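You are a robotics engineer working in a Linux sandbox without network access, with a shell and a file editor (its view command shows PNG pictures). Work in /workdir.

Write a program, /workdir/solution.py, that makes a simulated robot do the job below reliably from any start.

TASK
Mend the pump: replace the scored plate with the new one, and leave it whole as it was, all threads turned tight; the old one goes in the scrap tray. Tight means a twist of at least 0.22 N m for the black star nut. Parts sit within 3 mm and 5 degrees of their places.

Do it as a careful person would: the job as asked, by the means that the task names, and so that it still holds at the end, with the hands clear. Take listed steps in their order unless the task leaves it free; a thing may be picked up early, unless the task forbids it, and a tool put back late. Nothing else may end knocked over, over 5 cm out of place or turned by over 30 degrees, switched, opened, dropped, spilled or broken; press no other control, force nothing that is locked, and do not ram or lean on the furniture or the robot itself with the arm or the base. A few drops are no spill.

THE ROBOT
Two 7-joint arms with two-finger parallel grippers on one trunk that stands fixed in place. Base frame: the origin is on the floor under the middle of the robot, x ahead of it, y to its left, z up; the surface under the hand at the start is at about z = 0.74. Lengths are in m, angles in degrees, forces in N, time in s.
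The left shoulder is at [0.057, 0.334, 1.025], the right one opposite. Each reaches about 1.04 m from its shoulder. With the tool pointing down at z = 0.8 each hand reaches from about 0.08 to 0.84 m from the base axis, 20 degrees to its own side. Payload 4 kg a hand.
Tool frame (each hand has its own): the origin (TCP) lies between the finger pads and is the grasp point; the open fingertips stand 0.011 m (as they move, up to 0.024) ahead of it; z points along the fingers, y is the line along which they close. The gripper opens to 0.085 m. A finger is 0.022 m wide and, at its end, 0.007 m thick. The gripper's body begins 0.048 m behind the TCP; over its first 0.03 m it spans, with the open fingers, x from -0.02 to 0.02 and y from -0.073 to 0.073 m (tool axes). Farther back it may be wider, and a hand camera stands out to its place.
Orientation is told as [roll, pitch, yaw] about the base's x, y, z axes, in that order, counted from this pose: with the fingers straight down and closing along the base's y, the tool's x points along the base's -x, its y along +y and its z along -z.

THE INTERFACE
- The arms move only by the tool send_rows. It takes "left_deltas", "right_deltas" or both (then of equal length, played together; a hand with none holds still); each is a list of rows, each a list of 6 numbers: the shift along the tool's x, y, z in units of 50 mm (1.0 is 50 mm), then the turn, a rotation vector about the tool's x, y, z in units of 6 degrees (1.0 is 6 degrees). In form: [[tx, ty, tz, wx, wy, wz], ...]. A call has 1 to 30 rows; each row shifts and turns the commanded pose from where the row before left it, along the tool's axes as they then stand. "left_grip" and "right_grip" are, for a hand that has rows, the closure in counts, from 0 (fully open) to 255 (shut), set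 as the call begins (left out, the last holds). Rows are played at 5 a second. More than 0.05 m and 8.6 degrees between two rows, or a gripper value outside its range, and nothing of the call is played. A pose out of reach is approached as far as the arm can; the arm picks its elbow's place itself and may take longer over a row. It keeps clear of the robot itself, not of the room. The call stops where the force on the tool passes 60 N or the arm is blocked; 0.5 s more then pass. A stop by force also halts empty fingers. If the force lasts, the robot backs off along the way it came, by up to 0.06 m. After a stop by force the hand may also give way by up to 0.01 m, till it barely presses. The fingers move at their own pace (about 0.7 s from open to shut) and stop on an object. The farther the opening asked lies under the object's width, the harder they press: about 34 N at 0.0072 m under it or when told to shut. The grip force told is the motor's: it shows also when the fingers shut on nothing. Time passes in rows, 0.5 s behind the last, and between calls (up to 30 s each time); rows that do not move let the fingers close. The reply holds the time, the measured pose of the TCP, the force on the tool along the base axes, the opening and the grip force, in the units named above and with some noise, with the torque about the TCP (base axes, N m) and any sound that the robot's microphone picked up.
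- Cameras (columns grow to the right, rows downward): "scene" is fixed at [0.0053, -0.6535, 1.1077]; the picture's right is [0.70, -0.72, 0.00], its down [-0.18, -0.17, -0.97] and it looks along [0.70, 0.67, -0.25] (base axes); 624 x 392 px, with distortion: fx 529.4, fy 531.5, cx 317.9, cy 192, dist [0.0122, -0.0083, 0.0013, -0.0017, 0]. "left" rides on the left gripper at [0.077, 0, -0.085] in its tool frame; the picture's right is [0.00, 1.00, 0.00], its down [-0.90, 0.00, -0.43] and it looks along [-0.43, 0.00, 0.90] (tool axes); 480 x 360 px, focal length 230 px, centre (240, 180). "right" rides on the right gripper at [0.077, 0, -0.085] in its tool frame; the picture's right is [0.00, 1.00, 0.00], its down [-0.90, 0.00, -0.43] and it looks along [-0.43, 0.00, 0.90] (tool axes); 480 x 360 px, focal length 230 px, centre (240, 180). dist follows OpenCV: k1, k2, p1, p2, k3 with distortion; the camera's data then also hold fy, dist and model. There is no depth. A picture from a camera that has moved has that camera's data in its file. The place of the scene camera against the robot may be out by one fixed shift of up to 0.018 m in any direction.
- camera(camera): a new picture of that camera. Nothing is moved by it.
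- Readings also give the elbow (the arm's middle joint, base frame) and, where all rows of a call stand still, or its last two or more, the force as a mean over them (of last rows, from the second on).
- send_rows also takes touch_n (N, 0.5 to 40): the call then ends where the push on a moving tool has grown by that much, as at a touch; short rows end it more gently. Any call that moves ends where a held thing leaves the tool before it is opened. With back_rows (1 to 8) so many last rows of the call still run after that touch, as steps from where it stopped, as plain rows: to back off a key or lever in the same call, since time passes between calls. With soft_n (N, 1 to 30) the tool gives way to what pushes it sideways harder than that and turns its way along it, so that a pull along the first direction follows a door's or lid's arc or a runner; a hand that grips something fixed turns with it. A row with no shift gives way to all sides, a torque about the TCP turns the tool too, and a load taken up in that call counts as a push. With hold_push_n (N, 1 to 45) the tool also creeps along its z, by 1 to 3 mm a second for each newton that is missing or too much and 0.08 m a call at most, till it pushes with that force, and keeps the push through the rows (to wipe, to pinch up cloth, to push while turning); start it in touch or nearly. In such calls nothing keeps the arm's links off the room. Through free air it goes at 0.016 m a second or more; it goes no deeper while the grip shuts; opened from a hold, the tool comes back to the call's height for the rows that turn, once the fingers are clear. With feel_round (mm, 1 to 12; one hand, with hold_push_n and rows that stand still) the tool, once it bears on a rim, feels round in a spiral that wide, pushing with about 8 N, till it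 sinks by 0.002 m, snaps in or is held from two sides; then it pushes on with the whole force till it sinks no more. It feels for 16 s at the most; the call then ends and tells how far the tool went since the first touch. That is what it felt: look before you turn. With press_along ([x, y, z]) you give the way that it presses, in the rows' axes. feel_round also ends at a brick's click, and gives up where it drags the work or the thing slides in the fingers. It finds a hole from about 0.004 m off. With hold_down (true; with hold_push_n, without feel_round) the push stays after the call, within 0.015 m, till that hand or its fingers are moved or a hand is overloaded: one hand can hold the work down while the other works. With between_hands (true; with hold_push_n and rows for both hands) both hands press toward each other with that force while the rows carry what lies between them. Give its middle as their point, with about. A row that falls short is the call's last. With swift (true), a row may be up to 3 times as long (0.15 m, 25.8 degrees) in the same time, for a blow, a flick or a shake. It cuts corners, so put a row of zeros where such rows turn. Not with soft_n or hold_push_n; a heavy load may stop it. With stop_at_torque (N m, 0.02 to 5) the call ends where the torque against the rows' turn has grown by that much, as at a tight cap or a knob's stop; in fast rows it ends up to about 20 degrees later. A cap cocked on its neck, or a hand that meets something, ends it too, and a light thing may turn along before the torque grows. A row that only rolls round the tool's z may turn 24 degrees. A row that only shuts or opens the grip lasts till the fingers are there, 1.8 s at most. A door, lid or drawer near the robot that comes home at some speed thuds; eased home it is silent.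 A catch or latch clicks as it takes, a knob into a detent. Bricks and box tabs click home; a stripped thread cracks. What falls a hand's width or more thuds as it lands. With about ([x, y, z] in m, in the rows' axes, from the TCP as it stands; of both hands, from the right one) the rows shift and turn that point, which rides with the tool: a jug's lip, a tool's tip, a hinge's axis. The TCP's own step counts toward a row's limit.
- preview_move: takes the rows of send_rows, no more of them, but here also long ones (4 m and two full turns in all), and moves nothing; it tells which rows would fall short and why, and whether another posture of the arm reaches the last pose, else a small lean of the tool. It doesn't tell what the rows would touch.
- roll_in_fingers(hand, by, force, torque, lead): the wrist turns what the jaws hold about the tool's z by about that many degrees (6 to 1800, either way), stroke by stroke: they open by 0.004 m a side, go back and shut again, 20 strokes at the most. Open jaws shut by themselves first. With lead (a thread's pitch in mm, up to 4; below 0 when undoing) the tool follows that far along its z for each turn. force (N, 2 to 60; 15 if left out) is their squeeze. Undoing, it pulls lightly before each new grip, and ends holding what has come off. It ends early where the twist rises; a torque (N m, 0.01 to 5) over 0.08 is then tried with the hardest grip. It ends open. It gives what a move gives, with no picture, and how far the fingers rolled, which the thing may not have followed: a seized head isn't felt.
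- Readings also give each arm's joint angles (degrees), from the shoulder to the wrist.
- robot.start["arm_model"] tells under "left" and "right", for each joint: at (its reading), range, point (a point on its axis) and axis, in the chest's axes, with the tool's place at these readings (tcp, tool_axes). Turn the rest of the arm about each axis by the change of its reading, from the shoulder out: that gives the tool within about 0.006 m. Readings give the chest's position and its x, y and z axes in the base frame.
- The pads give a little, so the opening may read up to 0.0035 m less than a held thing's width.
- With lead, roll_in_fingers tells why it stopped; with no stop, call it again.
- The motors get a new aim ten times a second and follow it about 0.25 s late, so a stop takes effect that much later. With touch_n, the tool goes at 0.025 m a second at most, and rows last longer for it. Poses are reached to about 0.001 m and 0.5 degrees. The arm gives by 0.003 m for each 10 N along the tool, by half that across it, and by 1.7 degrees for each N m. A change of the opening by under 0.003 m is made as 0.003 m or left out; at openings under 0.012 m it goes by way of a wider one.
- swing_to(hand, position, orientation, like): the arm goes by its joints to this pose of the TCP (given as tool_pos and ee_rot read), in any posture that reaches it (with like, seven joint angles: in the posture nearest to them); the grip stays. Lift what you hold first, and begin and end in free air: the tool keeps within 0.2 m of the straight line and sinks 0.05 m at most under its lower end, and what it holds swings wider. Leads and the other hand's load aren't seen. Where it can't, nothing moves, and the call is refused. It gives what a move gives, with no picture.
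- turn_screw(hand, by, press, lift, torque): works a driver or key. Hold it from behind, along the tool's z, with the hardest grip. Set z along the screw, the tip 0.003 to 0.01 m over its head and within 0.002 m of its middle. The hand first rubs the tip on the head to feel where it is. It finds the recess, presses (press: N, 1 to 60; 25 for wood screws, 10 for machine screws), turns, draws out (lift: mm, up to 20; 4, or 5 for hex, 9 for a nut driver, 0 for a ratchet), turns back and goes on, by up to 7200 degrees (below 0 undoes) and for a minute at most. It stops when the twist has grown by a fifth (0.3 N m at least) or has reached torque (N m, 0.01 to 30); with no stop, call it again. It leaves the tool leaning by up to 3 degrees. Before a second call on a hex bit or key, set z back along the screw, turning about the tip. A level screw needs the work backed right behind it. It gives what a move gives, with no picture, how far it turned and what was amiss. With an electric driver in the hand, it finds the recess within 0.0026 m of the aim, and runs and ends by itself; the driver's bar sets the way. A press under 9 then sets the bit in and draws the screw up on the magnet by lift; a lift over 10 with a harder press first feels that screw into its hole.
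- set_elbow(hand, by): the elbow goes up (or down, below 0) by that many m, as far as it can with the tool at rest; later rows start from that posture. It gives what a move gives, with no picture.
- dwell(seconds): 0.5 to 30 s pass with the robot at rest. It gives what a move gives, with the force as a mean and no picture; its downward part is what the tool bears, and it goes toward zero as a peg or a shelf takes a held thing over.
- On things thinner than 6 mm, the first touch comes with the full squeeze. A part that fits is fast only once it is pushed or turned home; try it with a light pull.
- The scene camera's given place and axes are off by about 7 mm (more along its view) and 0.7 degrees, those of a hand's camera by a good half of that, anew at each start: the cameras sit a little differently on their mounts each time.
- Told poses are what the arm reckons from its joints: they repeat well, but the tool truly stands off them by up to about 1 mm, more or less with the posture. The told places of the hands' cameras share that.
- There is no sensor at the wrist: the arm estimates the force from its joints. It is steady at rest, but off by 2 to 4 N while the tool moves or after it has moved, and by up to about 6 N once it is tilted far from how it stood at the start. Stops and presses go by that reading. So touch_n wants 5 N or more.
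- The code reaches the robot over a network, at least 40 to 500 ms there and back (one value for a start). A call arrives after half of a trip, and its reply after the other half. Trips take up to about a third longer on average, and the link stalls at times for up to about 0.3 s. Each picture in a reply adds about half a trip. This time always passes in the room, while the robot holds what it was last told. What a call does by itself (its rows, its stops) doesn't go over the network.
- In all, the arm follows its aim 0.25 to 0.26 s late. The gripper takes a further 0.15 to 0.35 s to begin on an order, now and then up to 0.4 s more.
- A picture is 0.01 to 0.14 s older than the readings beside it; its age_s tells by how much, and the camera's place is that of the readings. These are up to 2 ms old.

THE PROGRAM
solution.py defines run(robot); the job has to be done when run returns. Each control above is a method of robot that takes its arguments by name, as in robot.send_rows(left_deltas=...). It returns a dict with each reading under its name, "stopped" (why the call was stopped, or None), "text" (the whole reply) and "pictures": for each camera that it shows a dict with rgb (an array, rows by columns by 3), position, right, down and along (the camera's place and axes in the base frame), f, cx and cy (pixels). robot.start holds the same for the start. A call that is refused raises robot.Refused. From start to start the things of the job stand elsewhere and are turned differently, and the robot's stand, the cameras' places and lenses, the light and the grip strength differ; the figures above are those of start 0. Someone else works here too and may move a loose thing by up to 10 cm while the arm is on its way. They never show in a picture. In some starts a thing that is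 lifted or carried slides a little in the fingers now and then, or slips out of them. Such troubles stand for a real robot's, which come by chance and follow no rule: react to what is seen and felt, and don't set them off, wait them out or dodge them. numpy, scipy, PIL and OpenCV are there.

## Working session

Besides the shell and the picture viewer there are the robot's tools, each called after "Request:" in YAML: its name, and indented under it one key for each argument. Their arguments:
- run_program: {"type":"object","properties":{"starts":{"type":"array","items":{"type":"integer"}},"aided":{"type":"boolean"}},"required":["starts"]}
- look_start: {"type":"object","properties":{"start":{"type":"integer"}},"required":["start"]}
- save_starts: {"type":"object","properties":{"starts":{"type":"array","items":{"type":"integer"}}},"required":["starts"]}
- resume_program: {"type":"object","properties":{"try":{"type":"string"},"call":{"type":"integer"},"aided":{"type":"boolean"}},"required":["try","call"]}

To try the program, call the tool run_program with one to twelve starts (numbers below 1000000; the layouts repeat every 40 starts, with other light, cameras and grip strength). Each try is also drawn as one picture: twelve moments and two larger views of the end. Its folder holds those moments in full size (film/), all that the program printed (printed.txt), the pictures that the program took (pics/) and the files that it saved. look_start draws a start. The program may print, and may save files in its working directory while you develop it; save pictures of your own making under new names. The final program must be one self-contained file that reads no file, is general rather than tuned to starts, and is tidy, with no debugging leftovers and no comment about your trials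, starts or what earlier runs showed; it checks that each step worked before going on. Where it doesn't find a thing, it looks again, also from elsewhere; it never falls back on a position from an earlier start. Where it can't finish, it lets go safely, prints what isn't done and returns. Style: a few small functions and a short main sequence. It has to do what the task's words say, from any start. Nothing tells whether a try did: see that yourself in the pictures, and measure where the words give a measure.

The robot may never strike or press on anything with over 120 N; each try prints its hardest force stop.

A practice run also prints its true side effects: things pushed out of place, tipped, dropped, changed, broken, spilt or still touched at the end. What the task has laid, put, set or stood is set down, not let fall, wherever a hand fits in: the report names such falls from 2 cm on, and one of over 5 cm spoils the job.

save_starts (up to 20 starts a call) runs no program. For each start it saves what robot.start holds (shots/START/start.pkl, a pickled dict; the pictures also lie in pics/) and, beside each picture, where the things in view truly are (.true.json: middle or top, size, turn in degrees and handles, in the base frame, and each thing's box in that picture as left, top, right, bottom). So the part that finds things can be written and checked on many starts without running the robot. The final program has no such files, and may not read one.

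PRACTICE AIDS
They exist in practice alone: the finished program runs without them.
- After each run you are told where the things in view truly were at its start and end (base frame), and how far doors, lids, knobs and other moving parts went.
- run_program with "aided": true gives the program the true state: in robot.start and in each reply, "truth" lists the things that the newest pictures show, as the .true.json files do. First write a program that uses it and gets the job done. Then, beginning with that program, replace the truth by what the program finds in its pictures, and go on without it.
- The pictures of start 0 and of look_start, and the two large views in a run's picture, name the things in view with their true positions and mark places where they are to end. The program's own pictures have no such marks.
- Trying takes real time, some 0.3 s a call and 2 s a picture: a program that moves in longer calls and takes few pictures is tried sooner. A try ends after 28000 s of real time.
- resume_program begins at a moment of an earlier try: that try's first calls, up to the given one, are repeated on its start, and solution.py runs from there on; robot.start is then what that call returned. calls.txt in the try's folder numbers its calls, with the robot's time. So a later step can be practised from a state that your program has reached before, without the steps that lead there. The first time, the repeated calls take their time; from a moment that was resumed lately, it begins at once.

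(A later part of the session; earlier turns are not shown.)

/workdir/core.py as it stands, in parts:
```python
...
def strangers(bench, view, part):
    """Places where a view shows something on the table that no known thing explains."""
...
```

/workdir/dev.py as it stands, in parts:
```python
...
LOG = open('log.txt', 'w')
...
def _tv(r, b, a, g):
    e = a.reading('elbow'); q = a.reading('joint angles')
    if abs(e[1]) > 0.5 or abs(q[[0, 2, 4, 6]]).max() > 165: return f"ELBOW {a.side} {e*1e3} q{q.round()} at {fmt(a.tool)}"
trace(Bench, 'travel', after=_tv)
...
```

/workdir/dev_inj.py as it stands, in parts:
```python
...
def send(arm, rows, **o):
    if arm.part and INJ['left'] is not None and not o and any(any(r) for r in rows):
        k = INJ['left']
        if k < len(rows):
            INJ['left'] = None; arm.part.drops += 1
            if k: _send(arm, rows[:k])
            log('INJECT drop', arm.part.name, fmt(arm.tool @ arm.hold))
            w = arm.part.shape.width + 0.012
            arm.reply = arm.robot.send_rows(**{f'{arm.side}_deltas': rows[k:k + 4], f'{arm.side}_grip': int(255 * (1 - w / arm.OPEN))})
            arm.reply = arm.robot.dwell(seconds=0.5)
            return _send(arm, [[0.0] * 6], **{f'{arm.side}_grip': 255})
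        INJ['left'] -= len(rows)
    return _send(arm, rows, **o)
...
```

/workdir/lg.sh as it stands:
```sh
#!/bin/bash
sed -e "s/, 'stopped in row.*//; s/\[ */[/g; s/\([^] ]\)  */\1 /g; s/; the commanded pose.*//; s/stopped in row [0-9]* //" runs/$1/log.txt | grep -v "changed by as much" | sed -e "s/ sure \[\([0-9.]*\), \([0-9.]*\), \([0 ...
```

Request:
run_program:
  starts: [4,13,23,1,5,6,7,8,9,10,12,17]
  aided: true

```text
start 4: the program ran to its end; ended at 2290 s after 850 calls; force stops 0; side effects: none; picture: runs/023_start4/film.png
truly, at the start (base frame, m): new plate middle [0.638, 0.167, 0.745], turned -67.0 degrees; blue rotor middle [0.69, -0.013, 0.834], turned -90.0 degrees; blue rotor middle [0.69, -0.047, 0.834], turned -45.0 degrees; steel rotor housing middle [0.69, -0.03, 0.834], turned -90.0 degrees; clear pump cover middle [0.69, -0.03, 0.849], turned -90.0 degrees; black star nut middle [0.69, 0.02, 0.863], turned -90.0 degrees; black star nut middle [0.69, -0.08, 0.863], turned -90.0 degrees; scored plate middle [0.69, -0.03, 0.82], turned -90.0 degrees; pump scrap top [0.634, -0.307, 0.744], turned -110.0 degrees; scrap tray middle [0.634, -0.307, 0.755], turned -110.0 degrees
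truly, at the end (base frame, m): new plate middle [0.691, -0.03, 0.82], turned -90.0 degrees; blue rotor middle [0.69, -0.013, 0.834], turned -90.0 degrees; blue rotor middle [0.69, -0.047, 0.834], turned -45.0 degrees; steel rotor housing middle [0.69, -0.03, 0.834], turned -90.0 degrees; clear pump cover middle [0.69, -0.03, 0.849], turned -90.0 degrees; black star nut middle [0.69, 0.02, 0.863], turned -4.0 degrees; black star nut middle [0.69, -0.08, 0.863], turned -130.0 degrees; scored plate middle [0.637, -0.293, 0.749], turned -111.0 degrees; pump scrap top [0.634, -0.307, 0.744], turned -110.0 degrees; scrap tray middle [0.634, -0.307, 0.755], turned -110.0 degrees
The pump is mended.

start 13: the program ran to its end; ended at 1952 s after 677 calls; force stops 0; side effects: none; picture: runs/023_start13/film.png
truly, at the start (base frame, m): new plate middle [0.719, 0.177, 0.745], turned -42.0 degrees; blue rotor middle [0.69, -0.013, 0.834], turned -90.0 degrees; blue rotor middle [0.69, -0.047, 0.834], turned -45.0 degrees; steel rotor housing middle [0.69, -0.03, 0.834], turned -90.0 degrees; clear pump cover middle [0.69, -0.03, 0.849], turned -90.0 degrees; black star nut middle [0.69, 0.02, 0.863], turned -90.0 degrees; black star nut middle [0.69, -0.08, 0.863], turned -90.0 degrees; scored plate middle [0.69, -0.03, 0.82], turned -90.0 degrees; pump scrap top [0.66, -0.294, 0.744], turned -59.0 degrees; scrap tray middle [0.66, -0.294, 0.755], turned -59.0 degrees
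truly, at the end (base frame, m): new plate middle [0.69, -0.03, 0.82], turned -90.0 degrees; blue rotor middle [0.69, -0.013, 0.834], turned -90.0 degrees; blue rotor middle [0.69, -0.047, 0.834], turned -45.0 degrees; steel rotor housing middle [0.69, -0.03, 0.834], turned -90.0 degrees; clear pump cover middle [0.69, -0.029, 0.849], turned -90.0 degrees; black star nut middle [0.69, 0.02, 0.863], turned -123.0 degrees; black star nut middle [0.69, -0.08, 0.863], turned -127.0 degrees; scored plate middle [0.662, -0.296, 0.749], turned -58.0 degrees; pump scrap top [0.66, -0.294, 0.744], turned -59.0 degrees; scrap tray middle [0.66, -0.294, 0.755], turned -59.0 degrees
The pump is mended.

start 23: the program ran to its end; ended at 1946 s after 718 calls; force stops 0; side effects: none; picture: runs/023_start23/film.png
truly, at the start (base frame, m): new plate middle [0.645, 0.247, 0.745], turned 170.0 degrees; blue rotor middle [0.69, -0.013, 0.834], turned -90.0 degrees; blue rotor middle [0.69, -0.047, 0.834], turned -45.0 degrees; steel rotor housing middle [0.69, -0.03, 0.834], turned -90.0 degrees; clear pump cover middle [0.69, -0.03, 0.849], turned -90.0 degrees; black star nut middle [0.69, 0.02, 0.863], turned -90.0 degrees; black star nut middle [0.69, -0.08, 0.863], turned -90.0 degrees; scored plate middle [0.69, -0.03, 0.82], turned -90.0 degrees; pump scrap top [0.761, -0.296, 0.744], turned -70.0 degrees; scrap tray middle [0.761, -0.296, 0.755], turned -70.0 degrees
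truly, at the end (base frame, m): new plate middle [0.69, -0.03, 0.82], turned -90.0 degrees; blue rotor middle [0.69, -0.013, 0.834], turned -90.0 degrees; blue rotor middle [0.69, -0.047, 0.834], turned -45.0 degrees; steel rotor housing middle [0.69, -0.03, 0.834], turned -90.0 degrees; clear pump cover middle [0.69, -0.03, 0.849], turned -90.0 degrees; black star nut middle [0.69, 0.02, 0.863], turned 177.0 degrees; black star nut middle [0.69, -0.08, 0.863], turned -131.0 degrees; scored plate middle [0.762, -0.294, 0.749], turned -70.0 degrees; pump scrap top [0.761, -0.296, 0.744], turned -70.0 degrees; scrap tray middle [0.761, -0.296, 0.755], turned -70.0 degrees
The pump is mended.

start 1: the program ran to its end; ended at 2656 s after 1095 calls; force stops 0; side effects: none; picture: runs/023_start1/film.png
truly, at the start (base frame, m): new plate middle [0.451, 0.15, 0.745], turned -176.0 degrees; blue rotor middle [0.64, 0.037, 0.834], turned -90.0 degrees; blue rotor middle [0.64, 0.003, 0.834], turned -45.0 degrees; steel rotor housing middle [0.64, 0.02, 0.834], turned -90.0 degrees; clear pump cover middle [0.64, 0.02, 0.849], turned -90.0 degrees; black star nut middle [0.64, 0.07, 0.863], turned -90.0 degrees; black star nut middle [0.64, -0.03, 0.863], turned -90.0 degrees; scored plate middle [0.64, 0.02, 0.82], turned -90.0 degrees; pump scrap top [0.699, -0.233, 0.744], turned -50.0 degrees; scrap tray middle [0.699, -0.233, 0.755], turned -50.0 degrees
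truly, at the end (base frame, m): new plate middle [0.64, 0.02, 0.82], turned -90.0 degrees; blue rotor middle [0.64, 0.037, 0.834], turned -91.0 degrees; blue rotor middle [0.64, 0.003, 0.834], turned 135.0 degrees; steel rotor housing middle [0.641, 0.019, 0.834], turned -90.0 degrees; clear pump cover middle [0.64, 0.02, 0.849], turned -90.0 degrees; black star nut middle [0.64, 0.07, 0.863], turned 172.0 degrees; black star nut middle [0.64, -0.03, 0.863], turned -10.0 degrees; scored plate middle [0.709, -0.262, 0.749], turned -54.0 degrees; scrap tray middle [0.708, -0.262, 0.755], turned -54.0 degrees
The pump is mended.

start 5: the program ran to its end; ended at 2191 s after 709 calls; force stops 0; side effects: none; picture: runs/023_start5/film.png
truly, at the start (base frame, m): new plate middle [0.553, 0.224, 0.745], turned -54.0 degrees; blue rotor middle [0.69, 0.087, 0.834], turned -90.0 degrees; blue rotor middle [0.69, 0.053, 0.834], turned -45.0 degrees; steel rotor housing middle [0.69, 0.07, 0.834], turned -90.0 degrees; clear pump cover middle [0.69, 0.07, 0.849], turned -90.0 degrees; black star nut middle [0.69, 0.12, 0.863], turned -90.0 degrees; black star nut middle [0.69, 0.02, 0.863], turned -90.0 degrees; scored plate middle [0.69, 0.07, 0.82], turned -90.0 degrees; pump scrap top [0.688, -0.222, 0.744], turned -101.0 degrees; scrap tray middle [0.688, -0.222, 0.755], turned -101.0 degrees
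truly, at the end (base frame, m): new plate middle [0.691, 0.07, 0.82], turned -90.0 degrees; blue rotor middle [0.69, 0.087, 0.834], turned -90.0 degrees; blue rotor middle [0.69, 0.053, 0.834], turned -44.0 degrees; steel rotor housing middle [0.69, 0.069, 0.834], turned -90.0 degrees; clear pump cover middle [0.69, 0.071, 0.849], turned -90.0 degrees; black star nut middle [0.69, 0.12, 0.863], turned -1.0 degrees; black star nut middle [0.69, 0.02, 0.863], turned 172.0 degrees; scored plate middle [0.687, -0.223, 0.749], turned -101.0 degrees; pump scrap top [0.688, -0.222, 0.744], turned -101.0 degrees; scrap tray middle [0.688, -0.222, 0.755], turned -101.0 degrees
The pump is mended.

start 6: the program ran to its end; ended at 2310 s after 777 calls; force stops 0; side effects: none; picture: runs/023_start6/film.png
truly, at the start (base frame, m): new plate middle [0.61, 0.259, 0.745], turned 4.0 degrees; blue rotor middle [0.64, 0.087, 0.834], turned -90.0 degrees; blue rotor middle [0.64, 0.053, 0.834], turned -45.0 degrees; steel rotor housing middle [0.64, 0.07, 0.834], turned -90.0 degrees; clear pump cover middle [0.64, 0.07, 0.849], turned -90.0 degrees; black star nut middle [0.64, 0.12, 0.863], turned -90.0 degrees; black star nut middle [0.64, 0.02, 0.863], turned -90.0 degrees; scored plate middle [0.64, 0.07, 0.82], turned -90.0 degrees; pump scrap top [0.624, -0.171, 0.744], turned -56.0 degrees
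truly, at the end (base frame, m): new plate middle [0.64, 0.07, 0.82], turned 90.0 degrees; blue rotor middle [0.64, 0.087, 0.834], turned -90.0 degrees; blue rotor middle [0.64, 0.054, 0.834], turned 45.0 degrees; steel rotor housing middle [0.64, 0.07, 0.834], turned -90.0 degrees; clear pump cover middle [0.64, 0.07, 0.849], turned -90.0 degrees; black star nut middle [0.64, 0.12, 0.863], turned -67.0 degrees; black star nut middle [0.64, 0.02, 0.863], turned -128.0 degrees; scored plate middle [0.627, -0.172, 0.749], turned -56.0 degrees; pump scrap top [0.624, -0.171, 0.744], turned -56.0 degrees; scrap tray middle [0.624, -0.171, 0.755], turned -56.0 degrees
The pump is mended.

start 7: the program ran to its end; ended at 2385 s after 804 calls; force stops 0; side effects: none; picture: runs/023_start7/film.png
truly, at the start (base frame, m): new plate middle [0.523, 0.094, 0.745], turned -127.0 degrees; blue rotor middle [0.64, -0.013, 0.834], turned -90.0 degrees; blue rotor middle [0.64, -0.047, 0.834], turned -45.0 degrees; steel rotor housing middle [0.64, -0.03, 0.834], turned -90.0 degrees; clear pump cover middle [0.64, -0.03, 0.849], turned -90.0 degrees; black star nut middle [0.64, 0.02, 0.863], turned -90.0 degrees; black star nut middle [0.64, -0.08, 0.863], turned -90.0 degrees; scored plate middle [0.64, -0.03, 0.82], turned -90.0 degrees; pump scrap top [0.662, -0.328, 0.744], turned -126.0 degrees; scrap tray middle [0.662, -0.328, 0.755], turned -126.0 degrees
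truly, at the end (base frame, m): new plate middle [0.64, -0.03, 0.82], turned -90.0 degrees; blue rotor middle [0.64, -0.013, 0.834], turned -91.0 degrees; blue rotor middle [0.639, -0.047, 0.834], turned -135.0 degrees; steel rotor housing middle [0.64, -0.029, 0.834], turned -90.0 degrees; clear pump cover middle [0.64, -0.03, 0.849], turned -90.0 degrees; black star nut middle [0.64, 0.02, 0.863], turned 56.0 degrees; black star nut middle [0.64, -0.08, 0.863], turned -67.0 degrees; scored plate middle [0.661, -0.328, 0.749], turned -126.0 degrees; pump scrap top [0.662, -0.328, 0.744], turned -126.0 degrees; scrap tray middle [0.662, -0.328, 0.755], turned -126.0 degrees
The pump is mended.

start 8: the program ran to its end; ended at 2155 s after 799 calls; force stops 0; side effects: none; picture: runs/023_start8/film.png
truly, at the start (base frame, m): new plate middle [0.579, 0.208, 0.745], turned 38.0 degrees; blue rotor middle [0.69, 0.087, 0.834], turned -90.0 degrees; blue rotor middle [0.69, 0.053, 0.834], turned -45.0 degrees; steel rotor housing middle [0.69, 0.07, 0.834], turned -90.0 degrees; clear pump cover middle [0.69, 0.07, 0.849], turned -90.0 degrees; black star nut middle [0.69, 0.12, 0.863], turned -90.0 degrees; black star nut middle [0.69, 0.02, 0.863], turned -90.0 degrees; scored plate middle [0.69, 0.07, 0.82], turned -90.0 degrees; pump scrap top [0.651, -0.164, 0.744], turned -81.0 degrees; scrap tray middle [0.651, -0.164, 0.755], turned -81.0 degrees; batter pump leaflet middle [0.879, 0.195, 0.873], turned -99.0 degrees
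truly, at the end (base frame, m): new plate middle [0.69, 0.069, 0.82], turned 90.0 degrees; blue rotor middle [0.69, 0.087, 0.834], turned -90.0 degrees; blue rotor middle [0.69, 0.054, 0.834], turned -45.0 degrees; steel rotor housing middle [0.691, 0.07, 0.834], turned -90.0 degrees; clear pump cover middle [0.691, 0.07, 0.849], turned -90.0 degrees; black star nut middle [0.69, 0.12, 0.863], turned 54.0 degrees; black star nut middle [0.69, 0.02, 0.863], turned 115.0 degrees; scored plate middle [0.65, -0.165, 0.749], turned -81.0 degrees; pump scrap top [0.651, -0.164, 0.744], turned -81.0 degrees; scrap tray middle [0.651, -0.164, 0.755], turned -81.0 degrees
The pump is mended.

start 9: the program ran to its end; ended at 1771 s after 558 calls; force stops 0; side effects: none; picture: runs/023_start9/film.png
truly, at the start (base frame, m): new plate middle [0.671, 0.217, 0.745], turned 174.0 degrees; blue rotor middle [0.64, -0.013, 0.834], turned -90.0 degrees; blue rotor middle [0.64, -0.047, 0.834], turned -45.0 degrees; steel rotor housing middle [0.64, -0.03, 0.834], turned -90.0 degrees; clear pump cover middle [0.64, -0.03, 0.849], turned -90.0 degrees; black star nut middle [0.64, 0.02, 0.863], turned -90.0 degrees; black star nut middle [0.64, -0.08, 0.863], turned -90.0 degrees; scored plate middle [0.64, -0.03, 0.82], turned -90.0 degrees; pump scrap top [0.603, -0.286, 0.744], turned -75.0 degrees; scrap tray middle [0.603, -0.286, 0.755], turned -75.0 degrees
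truly, at the end (base frame, m): new plate middle [0.64, -0.029, 0.82], turned -90.0 degrees; blue rotor middle [0.64, -0.013, 0.834], turned -90.0 degrees; blue rotor middle [0.64, -0.047, 0.834], turned -45.0 degrees; steel rotor housing middle [0.64, -0.03, 0.834], turned -90.0 degrees; clear pump cover middle [0.641, -0.03, 0.849], turned -90.0 degrees; black star nut middle [0.64, 0.02, 0.863], turned -8.0 degrees; black star nut middle [0.64, -0.08, 0.863], turned -127.0 degrees; scored plate middle [0.604, -0.285, 0.749], turned -75.0 degrees; pump scrap top [0.603, -0.286, 0.744], turned -75.0 degrees; scrap tray middle [0.603, -0.286, 0.755], turned -75.0 degrees
The pump is mended.

start 10: the program ran to its end; ended at 1812 s after 661 calls; force stops 0; side effects: none; picture: runs/023_start10/film.png
truly, at the start (base frame, m): new plate middle [0.572, 0.244, 0.745], turned -180.0 degrees; blue rotor middle [0.64, 0.037, 0.834], turned -90.0 degrees; blue rotor middle [0.64, 0.003, 0.834], turned -45.0 degrees; steel rotor housing middle [0.64, 0.02, 0.834], turned -90.0 degrees; clear pump cover middle [0.64, 0.02, 0.849], turned -90.0 degrees; black star nut middle [0.64, 0.07, 0.863], turned -90.0 degrees; black star nut middle [0.64, -0.03, 0.863], turned -90.0 degrees; scored plate middle [0.64, 0.02, 0.82], turned -90.0 degrees; pump scrap top [0.669, -0.249, 0.744], turned -58.0 degrees; scrap tray middle [0.669, -0.249, 0.755], turned -58.0 degrees
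truly, at the end (base frame, m): new plate middle [0.64, 0.019, 0.82], turned -90.0 degrees; blue rotor middle [0.64, 0.037, 0.834], turned -90.0 degrees; blue rotor middle [0.64, 0.003, 0.834], turned -45.0 degrees; steel rotor housing middle [0.639, 0.02, 0.834], turned -90.0 degrees; clear pump cover middle [0.641, 0.02, 0.849], turned -90.0 degrees; black star nut middle [0.64, 0.07, 0.863], turned 59.0 degrees; black star nut middle [0.64, -0.03, 0.863], turned -8.0 degrees; scored plate middle [0.668, -0.251, 0.749], turned -58.0 degrees; pump scrap top [0.669, -0.249, 0.744], turned -58.0 degrees; scrap tray middle [0.669, -0.249, 0.755], turned -58.0 degrees
The pump is mended.

start 12: the program ran to its end; ended at 1672 s after 568 calls; force stops 0; side effects: none; picture: runs/023_start12/film.png
truly, at the start (base frame, m): new plate middle [0.499, 0.09, 0.745], turned 116.0 degrees; blue rotor middle [0.64, -0.013, 0.834], turned -90.0 degrees; blue rotor middle [0.64, -0.047, 0.834], turned -45.0 degrees; steel rotor housing middle [0.64, -0.03, 0.834], turned -90.0 degrees; clear pump cover middle [0.64, -0.03, 0.849], turned -90.0 degrees; black star nut middle [0.64, 0.02, 0.863], turned -90.0 degrees; black star nut middle [0.64, -0.08, 0.863], turned -90.0 degrees; scored plate middle [0.64, -0.03, 0.82], turned -90.0 degrees; pump scrap top [0.554, -0.301, 0.744], turned -54.0 degrees; scrap tray middle [0.554, -0.301, 0.755], turned -54.0 degrees
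truly, at the end (base frame, m): new plate middle [0.64, -0.03, 0.82], turned 90.0 degrees; blue rotor middle [0.64, -0.013, 0.834], turned 90.0 degrees; blue rotor middle [0.64, -0.047, 0.834], turned -45.0 degrees; steel rotor housing middle [0.641, -0.03, 0.834], turned -90.0 degrees; clear pump cover middle [0.64, -0.03, 0.849], turned -90.0 degrees; black star nut middle [0.64, 0.02, 0.863], turned 56.0 degrees; black star nut middle [0.64, -0.08, 0.863], turned -133.0 degrees; scored plate middle [0.556, -0.301, 0.749], turned -54.0 degrees; pump scrap top [0.554, -0.301, 0.744], turned -54.0 degrees; scrap tray middle [0.554, -0.301, 0.755], turned -54.0 degrees
The pump is mended.

start 17: the program ran to its end; ended at 1125 s after 394 calls; force stops 0; side effects: none; picture: runs/023_start17/film.png
truly, at the start (base frame, m): new plate middle [0.491, 0.179, 0.745], turned 39.0 degrees; blue rotor middle [0.64, 0.137, 0.834], turned -90.0 degrees; blue rotor middle [0.64, 0.103, 0.834], turned -45.0 degrees; steel rotor housing middle [0.64, 0.12, 0.834], turned -90.0 degrees; clear pump cover middle [0.64, 0.12, 0.849], turned -90.0 degrees; black star nut middle [0.64, 0.17, 0.863], turned -90.0 degrees; black star nut middle [0.64, 0.07, 0.863], turned -90.0 degrees; scored plate middle [0.64, 0.12, 0.82], turned -90.0 degrees; pump scrap top [0.655, -0.18, 0.744], turned -62.0 degrees; scrap tray middle [0.655, -0.18, 0.755], turned -62.0 degrees; batter pump leaflet middle [0.852, 0.229, 0.873], turned -102.0 degrees
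truly, at the end (base frame, m): new plate middle [0.491, 0.179, 0.745], turned 39.0 degrees; blue rotor middle [0.64, 0.137, 0.834], turned -90.0 degrees; blue rotor middle [0.64, 0.103, 0.834], turned -45.0 degrees; steel rotor housing middle [0.64, 0.12, 0.834], turned -90.0 degrees; clear pump cover middle [0.64, 0.12, 0.849], turned -90.0 degrees; black star nut middle [0.64, 0.17, 0.863], turned -90.0 degrees; black star nut middle [0.64, 0.07, 0.869], turned -167.0 degrees; scored plate middle [0.64, 0.12, 0.82], turned -90.0 degrees; pump scrap top [0.655, -0.18, 0.744], turned -62.0 degrees; scrap tray middle [0.655, -0.18, 0.755], turned -62.0 degrees
Not done: the star nut was not found.
```

```bash
cd /workdir; for s in 4 13 23 1 5 6 7 8 9 10 12; do echo "== $s"; ./lg.sh 023_start$s 140 | grep "INJECT\|drag\|inspect\|turn_over\|unwind\|FORCE\|None None\|> search [^s].*\(inv1\|TILT\|t[1-9][0-9]\)\|met some\|missed\|ELBOW" | sed 's/INJECT drop/D/' | awk '/\] *D /{n++; next} {print} END{print n" drops"}'; done; echo; ./lg.sh 023_start17 160 | head -60
```

```text
== 4
[634 c131]   > travel ELBOW left [264. 415. 1382.9] q[-21. 32. -28. 83. 13. 83. 171.] at [470.9 359.9 970.8] y180.0 t15.1
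[682 c163]   inspect star nut [796.6 89. 752. ] y0.0 t0.0
[736 c185]   > inspect False
[736 c185]   inspect star nut [690.5 19.9 871.3] y-90.1 t0.0
[756 c192]   > inspect True
[834 c228]   > travel ELBOW left [255.9 349.9 1396.2] q[-4. 28. -16. 81. 12. 57. 166.] at [629.3 281.6 1000.9] y-179.8 t15.3
[839 c232]   > travel ELBOW left [263.9 414. 1383. ] q[-21. 32. -28. 84. 13. 83. 172.] at [470.3 360.1 970.3] y179.8 t15.2
[885 c264]   inspect star nut [797.5 90.1 752. ] y0.0 t0.0
[938 c286]   > inspect False
[938 c286]   inspect star nut [690.5 19.9 871.3] y-90.1 t0.0
[958 c293]   > inspect True
[1301 c481]   > travel ELBOW left [261.2 416.2 1383.9] q[-22. 32. -29. 84. 14. 83. 171.] at [470.4 360.7 970.8] y-179.8 t14.7
[1311 c488]   inspect scored plate [646.6 -269.4 768.3] y69.7 t0.0
[1326 c496]   > inspect True
[1534 c623]   > travel ELBOW left [263.1 436. 1378.1] q[-26. 33. -37. 84. 17. 84. 167.] at [469.7 359.8 969.5] y-180.0 t14.6
[1541 c630]   inspect rotor [566.2 -106.7 752. ] y0.0 t0.0
[1578 c645]   > inspect True
[1578 c645]  > search [555.3 -109.8 755.7] y-66.5 t89.1 err[-7.7 -3.8 -8.8] TRUETILT 90
[1578 c645]  drag right [555.3 -109.8 755.7] y-66.5 t89.1
[1600 c649]  > drag [598.6 -84.8 755.7] y-66.5 t89.1
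5 drops
== 13
[614 c128]   > travel ELBOW left [264. 429.8 1379. ] q[-24. 33. -35. 84. 16. 84. 168.] at [469.9 358.6 969.3] y-179.9 t14.9
[653 c153]   > travel ELBOW right [265. -436.9 1377.1] q[-26. 34. -37. 84. 17. 84. 166.] at [470.3 -359.8 970.2] y179.6 t14.9
[660 c160]   inspect star nut [761.4 86.4 752. ] y0.0 t0.0
[714 c182]   > inspect False
[714 c182]   inspect star nut [691. 19.1 870.9] y-90.1 t0.0
[734 c189]   > inspect True
[850 c256]   > travel ELBOW right [263.9 -431. 1378.9] q[-25. 33. -35. 84. 17. 84. 168.] at [470. -360.3 970.3] y-179.6 t14.9
[896 c278]   > travel ELBOW left [260.9 415.9 1384. ] q[-22. 32. -29. 84. 13. 83. 171.] at [469.9 361. 971.4] y179.7 t14.9
[906 c285]   inspect clear cover [573.1 488.2 752. ] y0.0 t0.0
[950 c294]    > travel ELBOW left [228.9 506.1 1368.1] q[-44. 36. -40. 100. 28. 54. 174.] at [485.3 473.1 876.3] y-179.9 t0.3
[952 c297]    > travel ELBOW left [273.8 555. 1308.8] q[-45. 48. -46. 91. 39. 58. 167.] at [532.5 487.3 837.1] y179.7 t0.3
[993 c306]   > inspect False
[993 c306]   inspect clear cover [690.9 -30.9 870.9] y-90.1 t0.0
[1037 c314]   > inspect True
[1037 c314]  > search [694.6 -32.4 869.7] y85.9 t8.3 err[1.6 -2.4 0.7] TRUETILT 9
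3 drops
== 23
[62 c39]  > travel ELBOW left [353.9 362.1 1324.2] q[-5. 45. -23. 82. 19. 56. 168.] at [595.1 255.9 842.3] y169.3 t0.0
[65 c42]  > travel ELBOW left [400. 360.9 1271.2] q[-4. 55. -25. 71. 23. 59. 167.] at [644.8 248. 801.6] y170.0 t0.2
[610 c120]   > travel ELBOW left [261.9 412.1 1385.1] q[-21. 32. -27. 84. 12. 83. 172.] at [469.9 359.7 969.7] y-179.8 t14.9
[654 c152]   inspect star nut [690.2 20.1 870.3] y-90.0 t0.0
[667 c160]   > inspect True
[781 c198]   > travel ELBOW left [263.1 412.9 1384.1] q[-21. 32. -28. 84. 13. 83. 172.] at [470.8 360.3 970.4] y180.0 t15.0
[824 c230]   inspect star nut [790.5 86. 752. ] y0.0 t0.0
[872 c252]   > inspect False
[872 c252]   inspect star nut [690.2 20.1 870.3] y-90.0 t0.0
[890 c259]   > inspect True
[1129 c409]   > travel ELBOW left [257. 340.1 1396. ] q[-1. 28. -11. 80. 8. 57. 169.] at [630. 279.7 1000.5] y179.8 t15.0
[1134 c413]   > travel ELBOW left [262. 414. 1384.] q[-21. 32. -28. 84. 13. 83. 171.] at [469.1 359.8 969.3] y-179.8 t14.9
[1140 c420]   inspect rotor [588.4 -152.9 752. ] y0.0 t0.0
[1152 c428]   > inspect True
[1152 c428]  > search [581.7 -141.2 756.2] y-145.6 t89.2 err[-4.3 7.8 -8.3] TRUETILT 90
[1152 c428]  drag right [581.7 -141.2 756.2] y-145.6 t89.2
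[1178 c432]  > drag [556.7 -97.9 756.2] y-145.6 t89.2
[1246 c484]  > travel ELBOW left [401.1 366.9 1269. ] q[-5. 55. -27. 71. 26. 60. 165.] at [644.9 246.7 802.6] y169.8 t0.1
[1251 c488]   > travel ELBOW left [401.2 366. 1268.9] q[-5. 55. -27. 71. 26. 60. 165.] at [645.3 246. 802.8] y169.5 t0.2
3 drops
== 1
[358 c99]   > travel ELBOW left [263.9 432. 1378.1] q[-25. 33. -35. 84. 16. 84. 168.] at [470. 360.4 970.5] y179.8 t15.0
[399 c125]   > travel ELBOW right [261.2 -414.9 1383.9] q[-21. 32. -29. 84. 13. 83. 171.] at [469.5 -359.4 970.1] y180.0 t14.8
[406 c132]   inspect star nut [640. 19.8 870.9] y-90.0 t0.0
[420 c140]   > inspect True
[460 c165]   > travel ELBOW left [264. 434. 1377.8] q[-25. 33. -36. 84. 17. 84. 168.] at [470.5 360.4 969.5] y179.8 t14.7
[499 c190]   > travel ELBOW right [263. -416.2 1383.1] q[-21. 32. -29. 84. 14. 84. 170.] at [469.5 -359.5 971.3] y179.9 t15.1
[506 c197]   inspect star nut [640. 69.8 870.9] y-90.0 t0.0
[520 c205]   > inspect True
[598 c241]   > travel ELBOW left [261. 349.9 1393.9] q[-4. 29. -16. 80. 12. 58. 166.] at [630.6 280.1 1000.6] y-179.9 t14.6
[603 c245]   > travel ELBOW left [262. 417. 1384.] q[-22. 32. -29. 84. 14. 83. 171.] at [470.2 360.9 969.7] y179.9 t14.8
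[642 c270]   > travel ELBOW right [262. -419. 1383.] q[-22. 32. -30. 84. 14. 83. 170.] at [469.7 -360.4 970. ] y180.0 t14.8
[649 c277]   inspect star nut [640. 19.8 870.9] y-90.0 t0.0
[663 c285]   > inspect True
[1028 c372]   > travel ELBOW right [263. -422.1 1382.1] q[-23. 32. -31. 84. 14. 83. 170.] at [470. -360.8 970.7] y-179.9 t15.0
[1036 c379]   inspect star nut [640. 69.8 870.9] y-90.0 t0.0
[1120 c401]   > inspect False
[1120 c401]   inspect star nut [640. 19.8 870.9] y-90.0 t0.0
[1222 c422]   > inspect True
[1222 c422]  > search [634.6 50.2 871.3] y3.4 t88.8 inv1 err[-0.4 -2.8 -7.7] TRUETILT 90
[1222 c422]  drag left [634.6 50.2 871.3] y3.4 t88.8
[1263 c426]  > drag [634.6 170.2 871.3] y3.4 t88.8
[1298 c448]   > travel ELBOW left [263.8 435.1 1377.1] q[-26. 34. -36. 84. 17. 84. 167.] at [470.6 360. 970.4] y-179.8 t14.9
[1331 c469]   > travel ELBOW right [262.8 -423. 1381. ] q[-23. 32. -32. 84. 15. 84. 170.] at [469.8 -360.5 970.5] y-180.0 t15.0
[1338 c476]   inspect star nut [640. 69.8 870.9] y-90.0 t0.0
[1352 c484]   > inspect True
[1352 c484]  > search [632.7 58.6 870. ] y-24.9 t30.4 inv1 err[-0.3 -0.4 -6. ] TRUETILT 160
[1453 c548]  > search [597.3 151.7 759. ] y90.2 t5.9 err[0.3 0.7 -0. ] TRUETILT 6
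[1673 c686]   > travel ELBOW right [263. -417.9 1383.1] q[-22. 32. -30. 84. 14. 83. 170.] at [470.3 -359.8 970.1] y179.7 t15.0
[1718 c708]   > travel ELBOW left [264. 412. 1383.7] q[-20. 32. -27. 83. 13. 84. 171.] at [469.9 359.4 971.4] y-179.8 t15.4
[1727 c715]   inspect scored plate [664.8 -149. 752. ] y0.0 t0.0
[1742 c723]   > inspect True
[2033 c923]  drag left [462.3 282.8 758.3] y82.2 t0.0
[2046 c927]  > drag [437.3 326.1 758.3] y82.2 t0.0
[2052 c929]   > travel ELBOW left [261. 390. 1390.] q[-15. 30. -18. 84. 9. 82. 175.] at [470.4 360. 970.2] y-179.7 t14.9
9 drops
== 5
[340 c77]    ** FORCE STOP 1
[376 c95]   > travel ELBOW left [262. 415. 1384.] q[-21. 32. -29. 84. 13. 83. 171.] at [470.5 359.3 968.9] y-179.8 t14.7
[420 c120]   > travel ELBOW right [261. -410. 1385.] q[-20. 31. -27. 84. 12. 83. 172.] at [470.3 -360.1 970.2] y-180.0 t14.8
[429 c127]   inspect star nut [689.8 20.3 870.6] y-90.0 t0.0
[445 c135]   > inspect True
[795 c201]   > travel ELBOW left [266. 443.8 1372.9] q[-27. 35. -40. 83. 19. 85. 165.] at [469.9 359.7 970.6] y-179.9 t15.1
[839 c226]   > travel ELBOW right [261.1 -417.9 1383.9] q[-22. 32. -30. 84. 14. 83. 170.] at [468.7 -361. 970.6] y-180.0 t14.9
[848 c233]   inspect star nut [793.8 181.3 752. ] y0.0 t0.0
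[905 c255]   > inspect False
[905 c255]   inspect star nut [791. 244.5 752. ] y0.0 t0.0
[967 c276]   > inspect False
[967 c276]   inspect star nut [689.8 120.3 870.6] y-90.0 t0.0
[988 c283]   > inspect True
[1451 c491]  > search [534.2 105.1 758.7] y20.2 t9.0 err[0.2 1.1 0.7] TRUETILT 171
3 drops
== 6
[18 c11] > travel ELBOW right [173.9 -346. 1429.9] q[-5. 16. 8. 127. -4. 38. 171.] at [359.8 -389.6 870. ] y155.1 t0.3
[74 c44]  > travel ELBOW right [260. -347.9 1394.1] q[-4. 29. -15. 80. 12. 58. 166.] at [630.5 -279.7 999.4] y-179.9 t14.8
[355 c91]  > search [483.3 18.4 751.4] y54.8 t0.0 inv1 err[0.3 0.4 -4.6] TRUETILT 180
[618 c126]  > search [670.2 446.7 751.8] y30.5 t0.0 inv1 err[0.2 -0.3 -4.2] TRUETILT 180
[732 c188]  > search [453.1 161.8 765.8] y77.4 t14.3 err[2.1 -0.2 -0.2] TRUETILT 14
[984 c334]   > travel ELBOW left [262. 357. 1392.9] q[-6. 29. -19. 80. 13. 58. 165.] at [630.8 279.3 999.5] y179.7 t14.8
[992 c338]   > travel ELBOW left [262. 412.8 1384. ] q[-21. 32. -28. 84. 13. 83. 171.] at [470.1 360.2 970.5] y-179.8 t14.9
[1049 c363]   > travel ELBOW right [261. -413.9 1385.1] q[-21. 32. -28. 84. 13. 83. 171.] at [469.1 -359.1 969.5] y180.0 t14.8
[1060 c370]   inspect new plate [571.1 99.8 752. ] y0.0 t0.0
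[1156 c392]   > inspect False
[1156 c392]   inspect new plate [729.8 61. 752. ] y0.0 t0.0
[1276 c413]   > inspect False
[1276 c413]   inspect new plate [676.7 161.5 752. ] y0.0 t0.0
[1315 c420]   > inspect True
[1315 c420]  > search [641.9 71.9 866.1] y91.7 t9.3 err[-0.1 0.9 0.1] TRUETILT 10
[1361 c435]    ** FORCE STOP 1
[1592 c587]  turn_over left
[1616 c603]  > search [446.3 97.4 751.8] y12.2 t0.0 inv1 err[0.3 0.4 -4.2] TRUETILT 180
[1635 c617]  turn_over left
[1656 c626]  > turn_over right
[1950 c686]  turn_over left
[1961 c691]   !! turn_over Lost('it slipped out of the fingers')
[1979 c699]   > travel ELBOW left [173.1 351.1 1430.1] q[-8. 16. 5. 127. -2. 38. 169.] at [360.2 389.9 870.7] y-155.0 t0.1
[1987 c705]  > search [332.7 -55.7 751.4] y21.4 t0.0 inv1 err[-0.3 2.3 -15.6] TRUETILT 135
[2014 c720]  turn_over left
[2036 c729]  > turn_over right
[2070 c744]  > travel ELBOW right [173. -368. 1428.] q[-16. 16. -5. 126. 2. 37. 165.] at [362. -390.9 868.5] y155.2 t0.4
7 drops
== 7
[19 c11] > travel ELBOW right [164. -548. 1368.9] q[-62. 36. -72. 125. 45. 52. 118.] at [359.6 -390. 869.8] y155.0 t0.2
[651 c128]   > travel ELBOW left [265.1 440. 1375.1] q[-27. 34. -38. 84. 18. 84. 166.] at [469.6 359.9 969.9] y-179.9 t15.0
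[695 c153]   > travel ELBOW right [263.9 -440.1 1376. ] q[-27. 34. -38. 84. 18. 84. 167.] at [470.2 -360.3 970.1] y-179.9 t14.8
[704 c160]   inspect star nut [280.2 -26.9 752. ] y0.0 t0.0
[737 c174]   > inspect True
[737 c174]  > search [276.8 -27.5 757.3] y13.9 t87.9 err[-5.2 0.5 -6.7] TRUETILT 90
[737 c174]  drag left [276.8 -27.5 757.3] y13.9 t87.9
[766 c179]  > drag [326.8 -27.5 757.3] y13.9 t87.9
[791 c191]   > travel ELBOW right [260.9 -403. 1386.9] q[-18. 31. -23. 84. 11. 82. 174.] at [470.1 -360.4 970. ] y179.9 t14.9
[857 c231]   inspect star nut [331.6 -29.3 752. ] y0.0 t0.0
[889 c246]   > inspect True
[889 c246]  > search [326.6 -29.2 756.9] y3.3 t88.1 err[-5.4 -0.2 -7.1] TRUETILT 90
[889 c246]  drag left [326.6 -29.2 756.9] y3.3 t88.1
[917 c251]  > drag [376.6 -29.2 756.9] y3.3 t88.1
[1006 c302]   inspect star nut [380.4 -30.4 752. ] y0.0 t0.0
[1040 c317]   > inspect True
[1040 c317]  > search [374.4 -30.6 755.8] y7.6 t88.3 err[-3.6 -0.6 -8.2] TRUETILT 90
[1040 c317]  drag left [374.4 -30.6 755.8] y7.6 t88.3
[1068 c322]  > drag [424.4 -30.6 755.8] y7.6 t88.3
[1233 c418]  > search [448.8 135.2 757. ] y14.3 t0.0 err[-0.2 0.2 -0.5] TRUETILT 180
[1343 c474]   > travel ELBOW right [260.8 -409.9 1386. ] q[-20. 31. -27. 84. 12. 83. 172.] at [469.8 -359.1 970.2] y179.9 t14.9
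[1394 c496]   > travel ELBOW left [260.1 352.1 1395.1] q[-5. 29. -17. 80. 12. 58. 166.] at [630.5 280.4 1000. ] y180.0 t15.0
[1402 c500]   > travel ELBOW left [261.1 413.1 1385. ] q[-21. 32. -28. 84. 13. 83. 171.] at [470.2 360.7 970.3] y179.9 t14.7
[1413 c507]   inspect scored plate [639.8 -79.3 870.4] y-90.0 t0.0
[1430 c515]   > inspect True
[1827 c718]  drag right [563.4 -116.2 757.5] y30.8 t0.0
[1840 c722]  > drag [520.1 -141.2 757.5] y30.8 t0.0
4 drops
== 8
[329 c77]    ** FORCE STOP 1
[358 c95]   > travel ELBOW left [262.9 416.1 1382.8] q[-21. 32. -29. 84. 13. 83. 171.] at [469.9 359.9 969.4] y-180.0 t15.0
[400 c120]   > travel ELBOW right [264. -433. 1378.1] q[-25. 33. -36. 84. 16. 84. 168.] at [470. -359.2 969.2] y-179.9 t14.9
[407 c127]   inspect star nut [792.4 -28.5 752. ] y0.0 t0.0
[455 c148]   > inspect False
[455 c148]   inspect star nut [689.5 20.9 870.3] y-90.2 t0.0
[483 c156]   > inspect True
[558 c194]   > travel ELBOW left [263.1 423.1 1381.1] q[-23. 32. -32. 84. 15. 83. 169.] at [469.6 359.5 969.6] y-179.9 t15.0
[606 c226]   inspect star nut [790. -29.8 752. ] y0.0 t0.0
[654 c247]   > inspect False
[654 c247]   inspect star nut [689.7 70.9 870.3] y-90.2 t0.0
[682 c255]   > inspect True
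[732 c284]   > travel ELBOW left [262.1 419.9 1383. ] q[-22. 32. -30. 84. 14. 83. 171.] at [470.2 360.9 969.5] y179.8 t14.9
[768 c306]   > travel ELBOW right [261.9 -417. 1384.1] q[-22. 32. -29. 84. 14. 83. 171.] at [469.3 -360.6 970.3] y-179.9 t14.9
[776 c313]   inspect star nut [689.8 120.9 870.3] y-90.2 t0.0
[790 c321]   > inspect True
4 drops
== 9
[635 c128]   > travel ELBOW left [264.9 436.1 1376.9] q[-26. 34. -37. 84. 17. 84. 167.] at [469.9 360.3 969.7] y180.0 t15.0
[680 c154]   > travel ELBOW right [262.1 -416.8 1383.1] q[-22. 32. -29. 84. 14. 83. 171.] at [469.8 -360.9 969. ] y180.0 t14.8
[688 c161]   inspect star nut [709.8 87.7 752. ] y0.0 t0.0
[746 c183]   > inspect False
[746 c183]   inspect star nut [640. 20.4 870.7] y-90.0 t0.0
[767 c190]   > inspect True
2 drops
== 10
[342 c92]   > travel ELBOW left [173. 352.1 1428.8] q[-8. 16. 4. 127. -2. 38. 169.] at [359.1 389.9 869.8] y-155.0 t0.2
[370 c110]   > travel ELBOW right [262.1 -418.1 1382.9] q[-22. 32. -29. 84. 13. 83. 171.] at [470. -361. 969.5] y-179.9 t14.9
[402 c131]   > travel ELBOW left [256.1 325. 1396.9] q[3. 28. -4. 80. 4. 57. 172.] at [630.1 280.3 1000.1] y179.8 t14.8
[406 c135]   > travel ELBOW left [261. 415.2 1384. ] q[-21. 32. -29. 84. 13. 83. 171.] at [470.1 359.7 969.6] y-179.9 t14.7
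[413 c142]   inspect star nut [718.5 -104.5 752. ] y0.0 t0.0
[465 c164]   > inspect False
[465 c164]   inspect star nut [640.8 -29.5 871.1] y-89.9 t0.0
[483 c171]   > inspect True
[851 c262]   > travel ELBOW right [262.1 -426.1 1381.2] q[-24. 33. -33. 84. 15. 83. 169.] at [470.3 -360.1 970.3] y180.0 t14.8
[857 c269]   inspect star nut [711.7 168.1 752. ] y0.0 t0.0
[906 c291]   > inspect False
[906 c291]   inspect star nut [640.6 70.5 871.1] y-89.9 t0.0
[922 c298]   > inspect True
2 drops
== 12
[64 c43]  > travel ELBOW left [161. 506. 1393.9] q[-58. 30. -62. 126. 37. 46. 126.] at [359.7 390.3 869.4] y-155.1 t0.1
[736 c203]  > search [662.3 304.9 757.9] y8.7 t0.0 err[-0.7 -0.1 -0.6] TRUETILT 179
[946 c342]  drag right [461.7 -232.7 756.8] y74.6 t0.0
[956 c346]  > drag [411.7 -232.7 756.8] y74.6 t0.0
[961 c348]   > travel ELBOW right [282. -506.9 1335.1] q[-37. 43. -62. 83. 31. 91. 153.] at [470.2 -359.9 970. ] y179.9 t15.3
3 drops

[12 c10] > calibrate left True [0.7 3.3 1.5] [0.1 -0.7 0.3]
[26 c20] > calibrate right True [2.4 -3.2 -2.1] [0. -0.4 -0.5]
[44 c31] > measure_pump left [640.4 119.9 872. ] y-90.0 t0.0 [1.84, 1.64]
[44 c31] search new plate
[51 c35]  > strangers v4 [[776.0, 154.0], [797.0, 30.0], [806.0, 71.0]]
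[58 c39]  > strangers v5 [[795.0, 222.0], [858.0, 290.0]]
[78 c50]  > look left new plate True v8 [492.2 178.6 751.8] y38.9 t0.0 s1.97,1.97 err[1.2 -0.4 1.8]
[78 c50] > search [492.2 178.6 751.8] y38.9 t0.0 err[1.2 -0.4 1.8]
[78 c50] search scrap tray
[97 c62]  > look right scrap tray True v11 [654.9 -179. 770.8] y118.0 t1.6 s1.95,2.28 err[-0.1 1. 0.8]
[97 c62] > search [654.9 -179. 770.8] y118.0 t1.6 err[-0.1 1. 0.8]
[97 c62] handle star nut left None
[111 c70]  > look left star nut True v13 [640.7 69.9 872.2] y0.2 t0.0 s1.72,1.72 err[0.7 -0.1 1.2]
[111 c70]  pick left grip [-0. 0. 9.2] y60 open 46
[328 c79]   INJECT drop star nut [640.6 70.4 883.9] y-51.1 t0.4
[339 c84]  > pick gap 33.5
[341 c85]    * send_rows {} {'stopped': '(left hand): the held thing left the tool
[341 c85]  !! travel Lost('it slipped out of the fingers')
[343 c86]  search star nut
[351 c90]   > strangers v14 [[755.0, 51.0], [806.0, 115.0]]
[363 c98]   > strangers v16 [[766.0, 76.0], [772.0, 105.0], [853.0, 101.0], [848.0, 108.0], [845.0, 157.0], [849.0, 185.0], [823.0, 225.0], [834.0, 325.0]]
[369 c102]   > strangers v17 [[756.0, 166.0], [777.0, 145.0], [772.0, 174.0], [806.0, 72.0], [870.0, 305.0]]
[381 c110]   > strangers v19 [[863.0, 265.0], [859.0, 290.0]]
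[403 c123]   > strangers v22 [[600.0, -99.0]]
[413 c128]   > travel ELBOW right [266.9 -445.9 1372.9] q[-28. 35. -40. 84. 19. 85. 165.] at [469.6 -359.4 969.6] y180.0 t15.2
[421 c135]   inspect star nut [755.8 165.8 752. ] y0.0 t0.0
[472 c157]   > inspect False
[472 c157]   inspect star nut [755. 50.6 752. ] y0.0 t0.0
[525 c178]   > inspect False
[525 c178]   inspect star nut [772.5 104.7 752. ] y0.0 t0.0
[578 c199]   > inspect False
[578 c199]   inspect star nut [777.4 144.7 752. ] y0.0 t0.0
[638 c221]   > inspect False
[638 c221]   inspect star nut [806.2 114.6 752. ] y0.0 t0.0
[699 c242]   > inspect False
[699 c242]   inspect star nut [600. -98.7 752. ] y0.0 t0.0
[763 c264]   > inspect False
[763 c264]   inspect star nut [805.7 71.7 752. ] y0.0 t0.0
[831 c286]   > inspect False
[831 c286]   inspect star nut [848.4 107.7 752. ] y0.0 t0.0
[887 c307]   > inspect False
[887 c307]   inspect star nut [845.3 156.6 752. ] y0.0 t0.0
[942 c328]   > inspect False
[942 c328]   inspect star nut [823. 225.5 752. ] y0.0 t0.0
[975 c340]    > travel ELBOW left [464.9 303.2 1135. ] q[5. 75. -32. 16. 31. 89. 167.] at [783. 225.1 837.2] y179.9 t2.4
[998 c350]   > inspect False
[998 c350]   inspect star nut [863.4 265.4 752. ] y0.0 t0.0
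[1030 c359]    > travel ELBOW left [453. 311. 1173.9] q[4. 69. -8. 19. 8. 90. 174.] at [773.4 270. 876.4] y179.8 t1.7
[1033 c362]    > travel ELBOW left [464. 308.8 1139.9] q[4. 74. -8. 16. 8. 81. 174.] at [823.5 265.8 837.2] y-180.0 t8.8
[1054 c371]   > inspect False
[1054 c371]   inspect star nut [833.5 324.9 752. ] y0.0 t0.0
[1084 c380]    > travel ELBOW left [432.9 358.9 1218. ] q[-4. 63. -15. 34. 13. 84. 175.] at [744.1 325.7 877.3] y-179.7 t0.2
[1088 c383]    > travel ELBOW left [464.1 355. 1142.1] q[-3. 74. -25. 17. 25. 87. 175.] at [792.5 325.3 836.1] y-179.9 t3.0
[1108 c392]   > inspect False
[1108 c392]   !! search Failed('the star nut was not found')
[1108 c392] PRINT Not done: the star nut was not found.
[1125 c394] END
```

```bash
cd /workdir
sed -i 's/abs(q\[\[0, 2, 4, 6\]\]).max() > 165/abs(q[[0, 2, 4]]).max() > 165/; s/abs(e\[1\]) > 0.5 or/abs(e[1]) > 0.53 or/' dev.py; sed -i 's/set_elbow\\|/set_elbow\\|ELBOW.*at \\[\\(46\\|47\\|63\\)\\|/' lg.sh
./lg.sh 023_start5 200 | grep -A3 -B3 "FORCE" | head -9; ./lg.sh 023_start6 170 | grep -v strangers | awk '/c420\]/{p=1} p' | head -14;  ./lg.sh 023_start6 170 | grep -v strangers | awk '/c587\]/{p=1} p' | head -36; ./lg.sh 023_start5 170 | grep "TILT 171" | head -1;  ./lg.sh 023_start12 170 | grep "TILT 179" | head -1; ./lg.sh 023_start7 170 | grep "TILT 180" | head -1
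```

```text
[107 c62]  pick left grip [0. 0. 9.2] y60 open 46
[326 c71]   INJECT drop star nut [690.8 20.3 882.2] y-85.1 t0.7
[338 c76]  > pick gap 33.5
[340 c77]    ** FORCE STOP 1
[340 c77]    * send_rows {} {'stopped': '(left hand): the arm was blocked
[340 c77]  !! travel Lost('it slipped out of the fingers')
[343 c78]  search star nut
[1315 c420]   > inspect True
[1315 c420]  > search [641.9 71.9 866.1] y91.7 t9.3 err[-0.1 0.9 0.1] TRUETILT 10
[1347 c427]  > look left new plate True v82 [641.4 71.5 866.1] y91.9 t9.2 s1.87,1.87 err[-0.6 0.5 0.1] TRUETILT 10
[1347 c427]  pick left grip [-0. 0. 12.2] y92 open 70
[1359 c434]  > pick gap 54.1
[1361 c435]    ** FORCE STOP 1
[1361 c435]    * send_rows {} {'stopped': '(left hand): the arm was blocked
[1366 c439]  > look_in_hand v83 [1.51, 1.51] gap 54.3 [-0.1 -0.1 -13.7] y-1.1 t8.1
[1374 c443]  > lower above 2.4 off [0.4 -0.3] yaw 0.1 F [0.5 0.6 -0.5]
[1385 c452]  > look left new plate True v85 [639.3 70.1 826. ] y90.5 t0.0 s1.47,1.47 err[-0.7 0.1 1. ]
[1385 c452] handle rotor left seat
[1395 c459]  > look left rotor True v87 [389.3 70. 756.6] y90.0 t0.0 s1.92,1.94 err[-0.7 1. -0.9]
[1395 c459]  pick left grip [0. -0. 8.3] y90 open 47
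[1407 c466]  > pick gap 31.2
[1592 c587]  > pick gap 33.5
[1592 c587]  turn_over left
[1594 c588]   INJECT drop star nut [454.7 86.6 810.3] y71.4 t0.5
[1598 c591]   !! travel Lost('it slipped out of the fingers')
[1599 c592]  search star nut
[1616 c603]   > look left star nut True v110 [446.3 97.4 751.8] y12.2 t0.0 inv1 s1.61,1.16 err[0.3 0.4 -4.2] TRUETILT 180
[1616 c603]  > search [446.3 97.4 751.8] y12.2 t0.0 inv1 err[0.3 0.4 -4.2] TRUETILT 180
[1624 c610]  > look left star nut True v112 [446.4 97.4 750.8] y12.1 t0.0 inv1 s1.7,1.7 err[0.4 0.4 -5.2] TRUETILT 180
[1624 c610]  pick left grip [-0. 0. 14.7] y72 open 48
[1635 c617]  > pick gap 33.5
[1635 c617]  turn_over left
[1656 c626]  > turn_over right
[1678 c636]  > look_in_hand v113 [0.59, 1.69] gap 33.3 [1.2 0. -8.5] y-20.0 t0.6
[1681 c637]  > lower above -0.7 off [0.4 -0.3] yaw -2.1 F [0.2 -0.8 0.5]
[1684 c639]  > park [429.5 70.4 804.1] y107.9 t0.6
[1699 c647]  > look left star nut True v115 [429.3 71. 755.2] y-92.7 t0.0 s1.85,1.85 err[0.3 1. -0.8]
[1699 c647]  pick left grip [0. 0. 9.2] y87 open 48
[1711 c654]  > pick gap 32.8
[1715 c657]  > look_in_hand v116 [1.66, 1.59] gap 32.8 [-0.5 -0. -9.6] y0.3 t0.6
[1722 c661]  > lower above 7.0 off [0.1 0.1] yaw 0.2 F [1. 2.2 -1.9]
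[1927 c672]  > look left star nut True v118 [640.3 20.7 869.6] y81.5 t0.0 s1.76,1.73 err[0.3 0.7 -1.4]
[1927 c672] handle star nut left seat
[1938 c679]  > look left star nut True v120 [670.3 447. 751.4] y30.4 t0.0 inv1 s1.59,1.6 err[0.3 0. -4.6] TRUETILT 180
[1938 c679]  pick left grip [0. 0. 14.7] y90 open 48
[1950 c686]  > pick gap 33.5
[1950 c686]  turn_over left
[1956 c688]   INJECT drop star nut [440.9 90.3 854.4] y79.5 t20.6
[1958 c689]     * send_rows {'left_grip': 122} {'heard': 'thud'}
[1961 c691]   !! turn_over Lost('it slipped out of the fingers')
[1962 c692]  search star nut
[1979 c699]   > travel ELBOW left [173.1 351.1 1430.1] q[-8. 16. 5. 127. -2. 38. 169.] at [360.2 389.9 870.7] y-155.0 t0.1
[1987 c705]   > look right star nut True v123 [332.7 -55.7 751.4] y21.4 t0.0 inv1 s1.72,1.65 err[-0.3 2.3 -15.6] TRUETILT 135
[1987 c705]  > search [332.7 -55.7 751.4] y21.4 t0.0 inv1 err[-0.3 2.3 -15.6] TRUETILT 135
[2002 c713]  > look left star nut True v125 [332.3 -54.7 750.1] y21.3 t0.0 inv1 s1.57,1.54 err[-0.7 3.3 -16.9] TRUETILT 135
[2002 c713]  pick left grip [-0. 0. 14.7] y81 open 48
[2014 c720]  > pick gap 32.8
[1451 c491]   > look left new plate True v91 [534.2 105.1 758.7] y20.2 t9.0 s0.86,1.98 err[0.2 1.1 0.7] TRUETILT 171
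[736 c203]   > look left rotor True v31 [662.3 304.9 757.9] y8.7 t0.0 s1.92,1.92 err[-0.7 -0.1 -0.6] TRUETILT 179
[1233 c418]   > look left rotor True v81 [448.8 135.2 757. ] y14.3 t0.0 s1.89,1.87 err[-0.2 0.2 -0.5] TRUETILT 180
```

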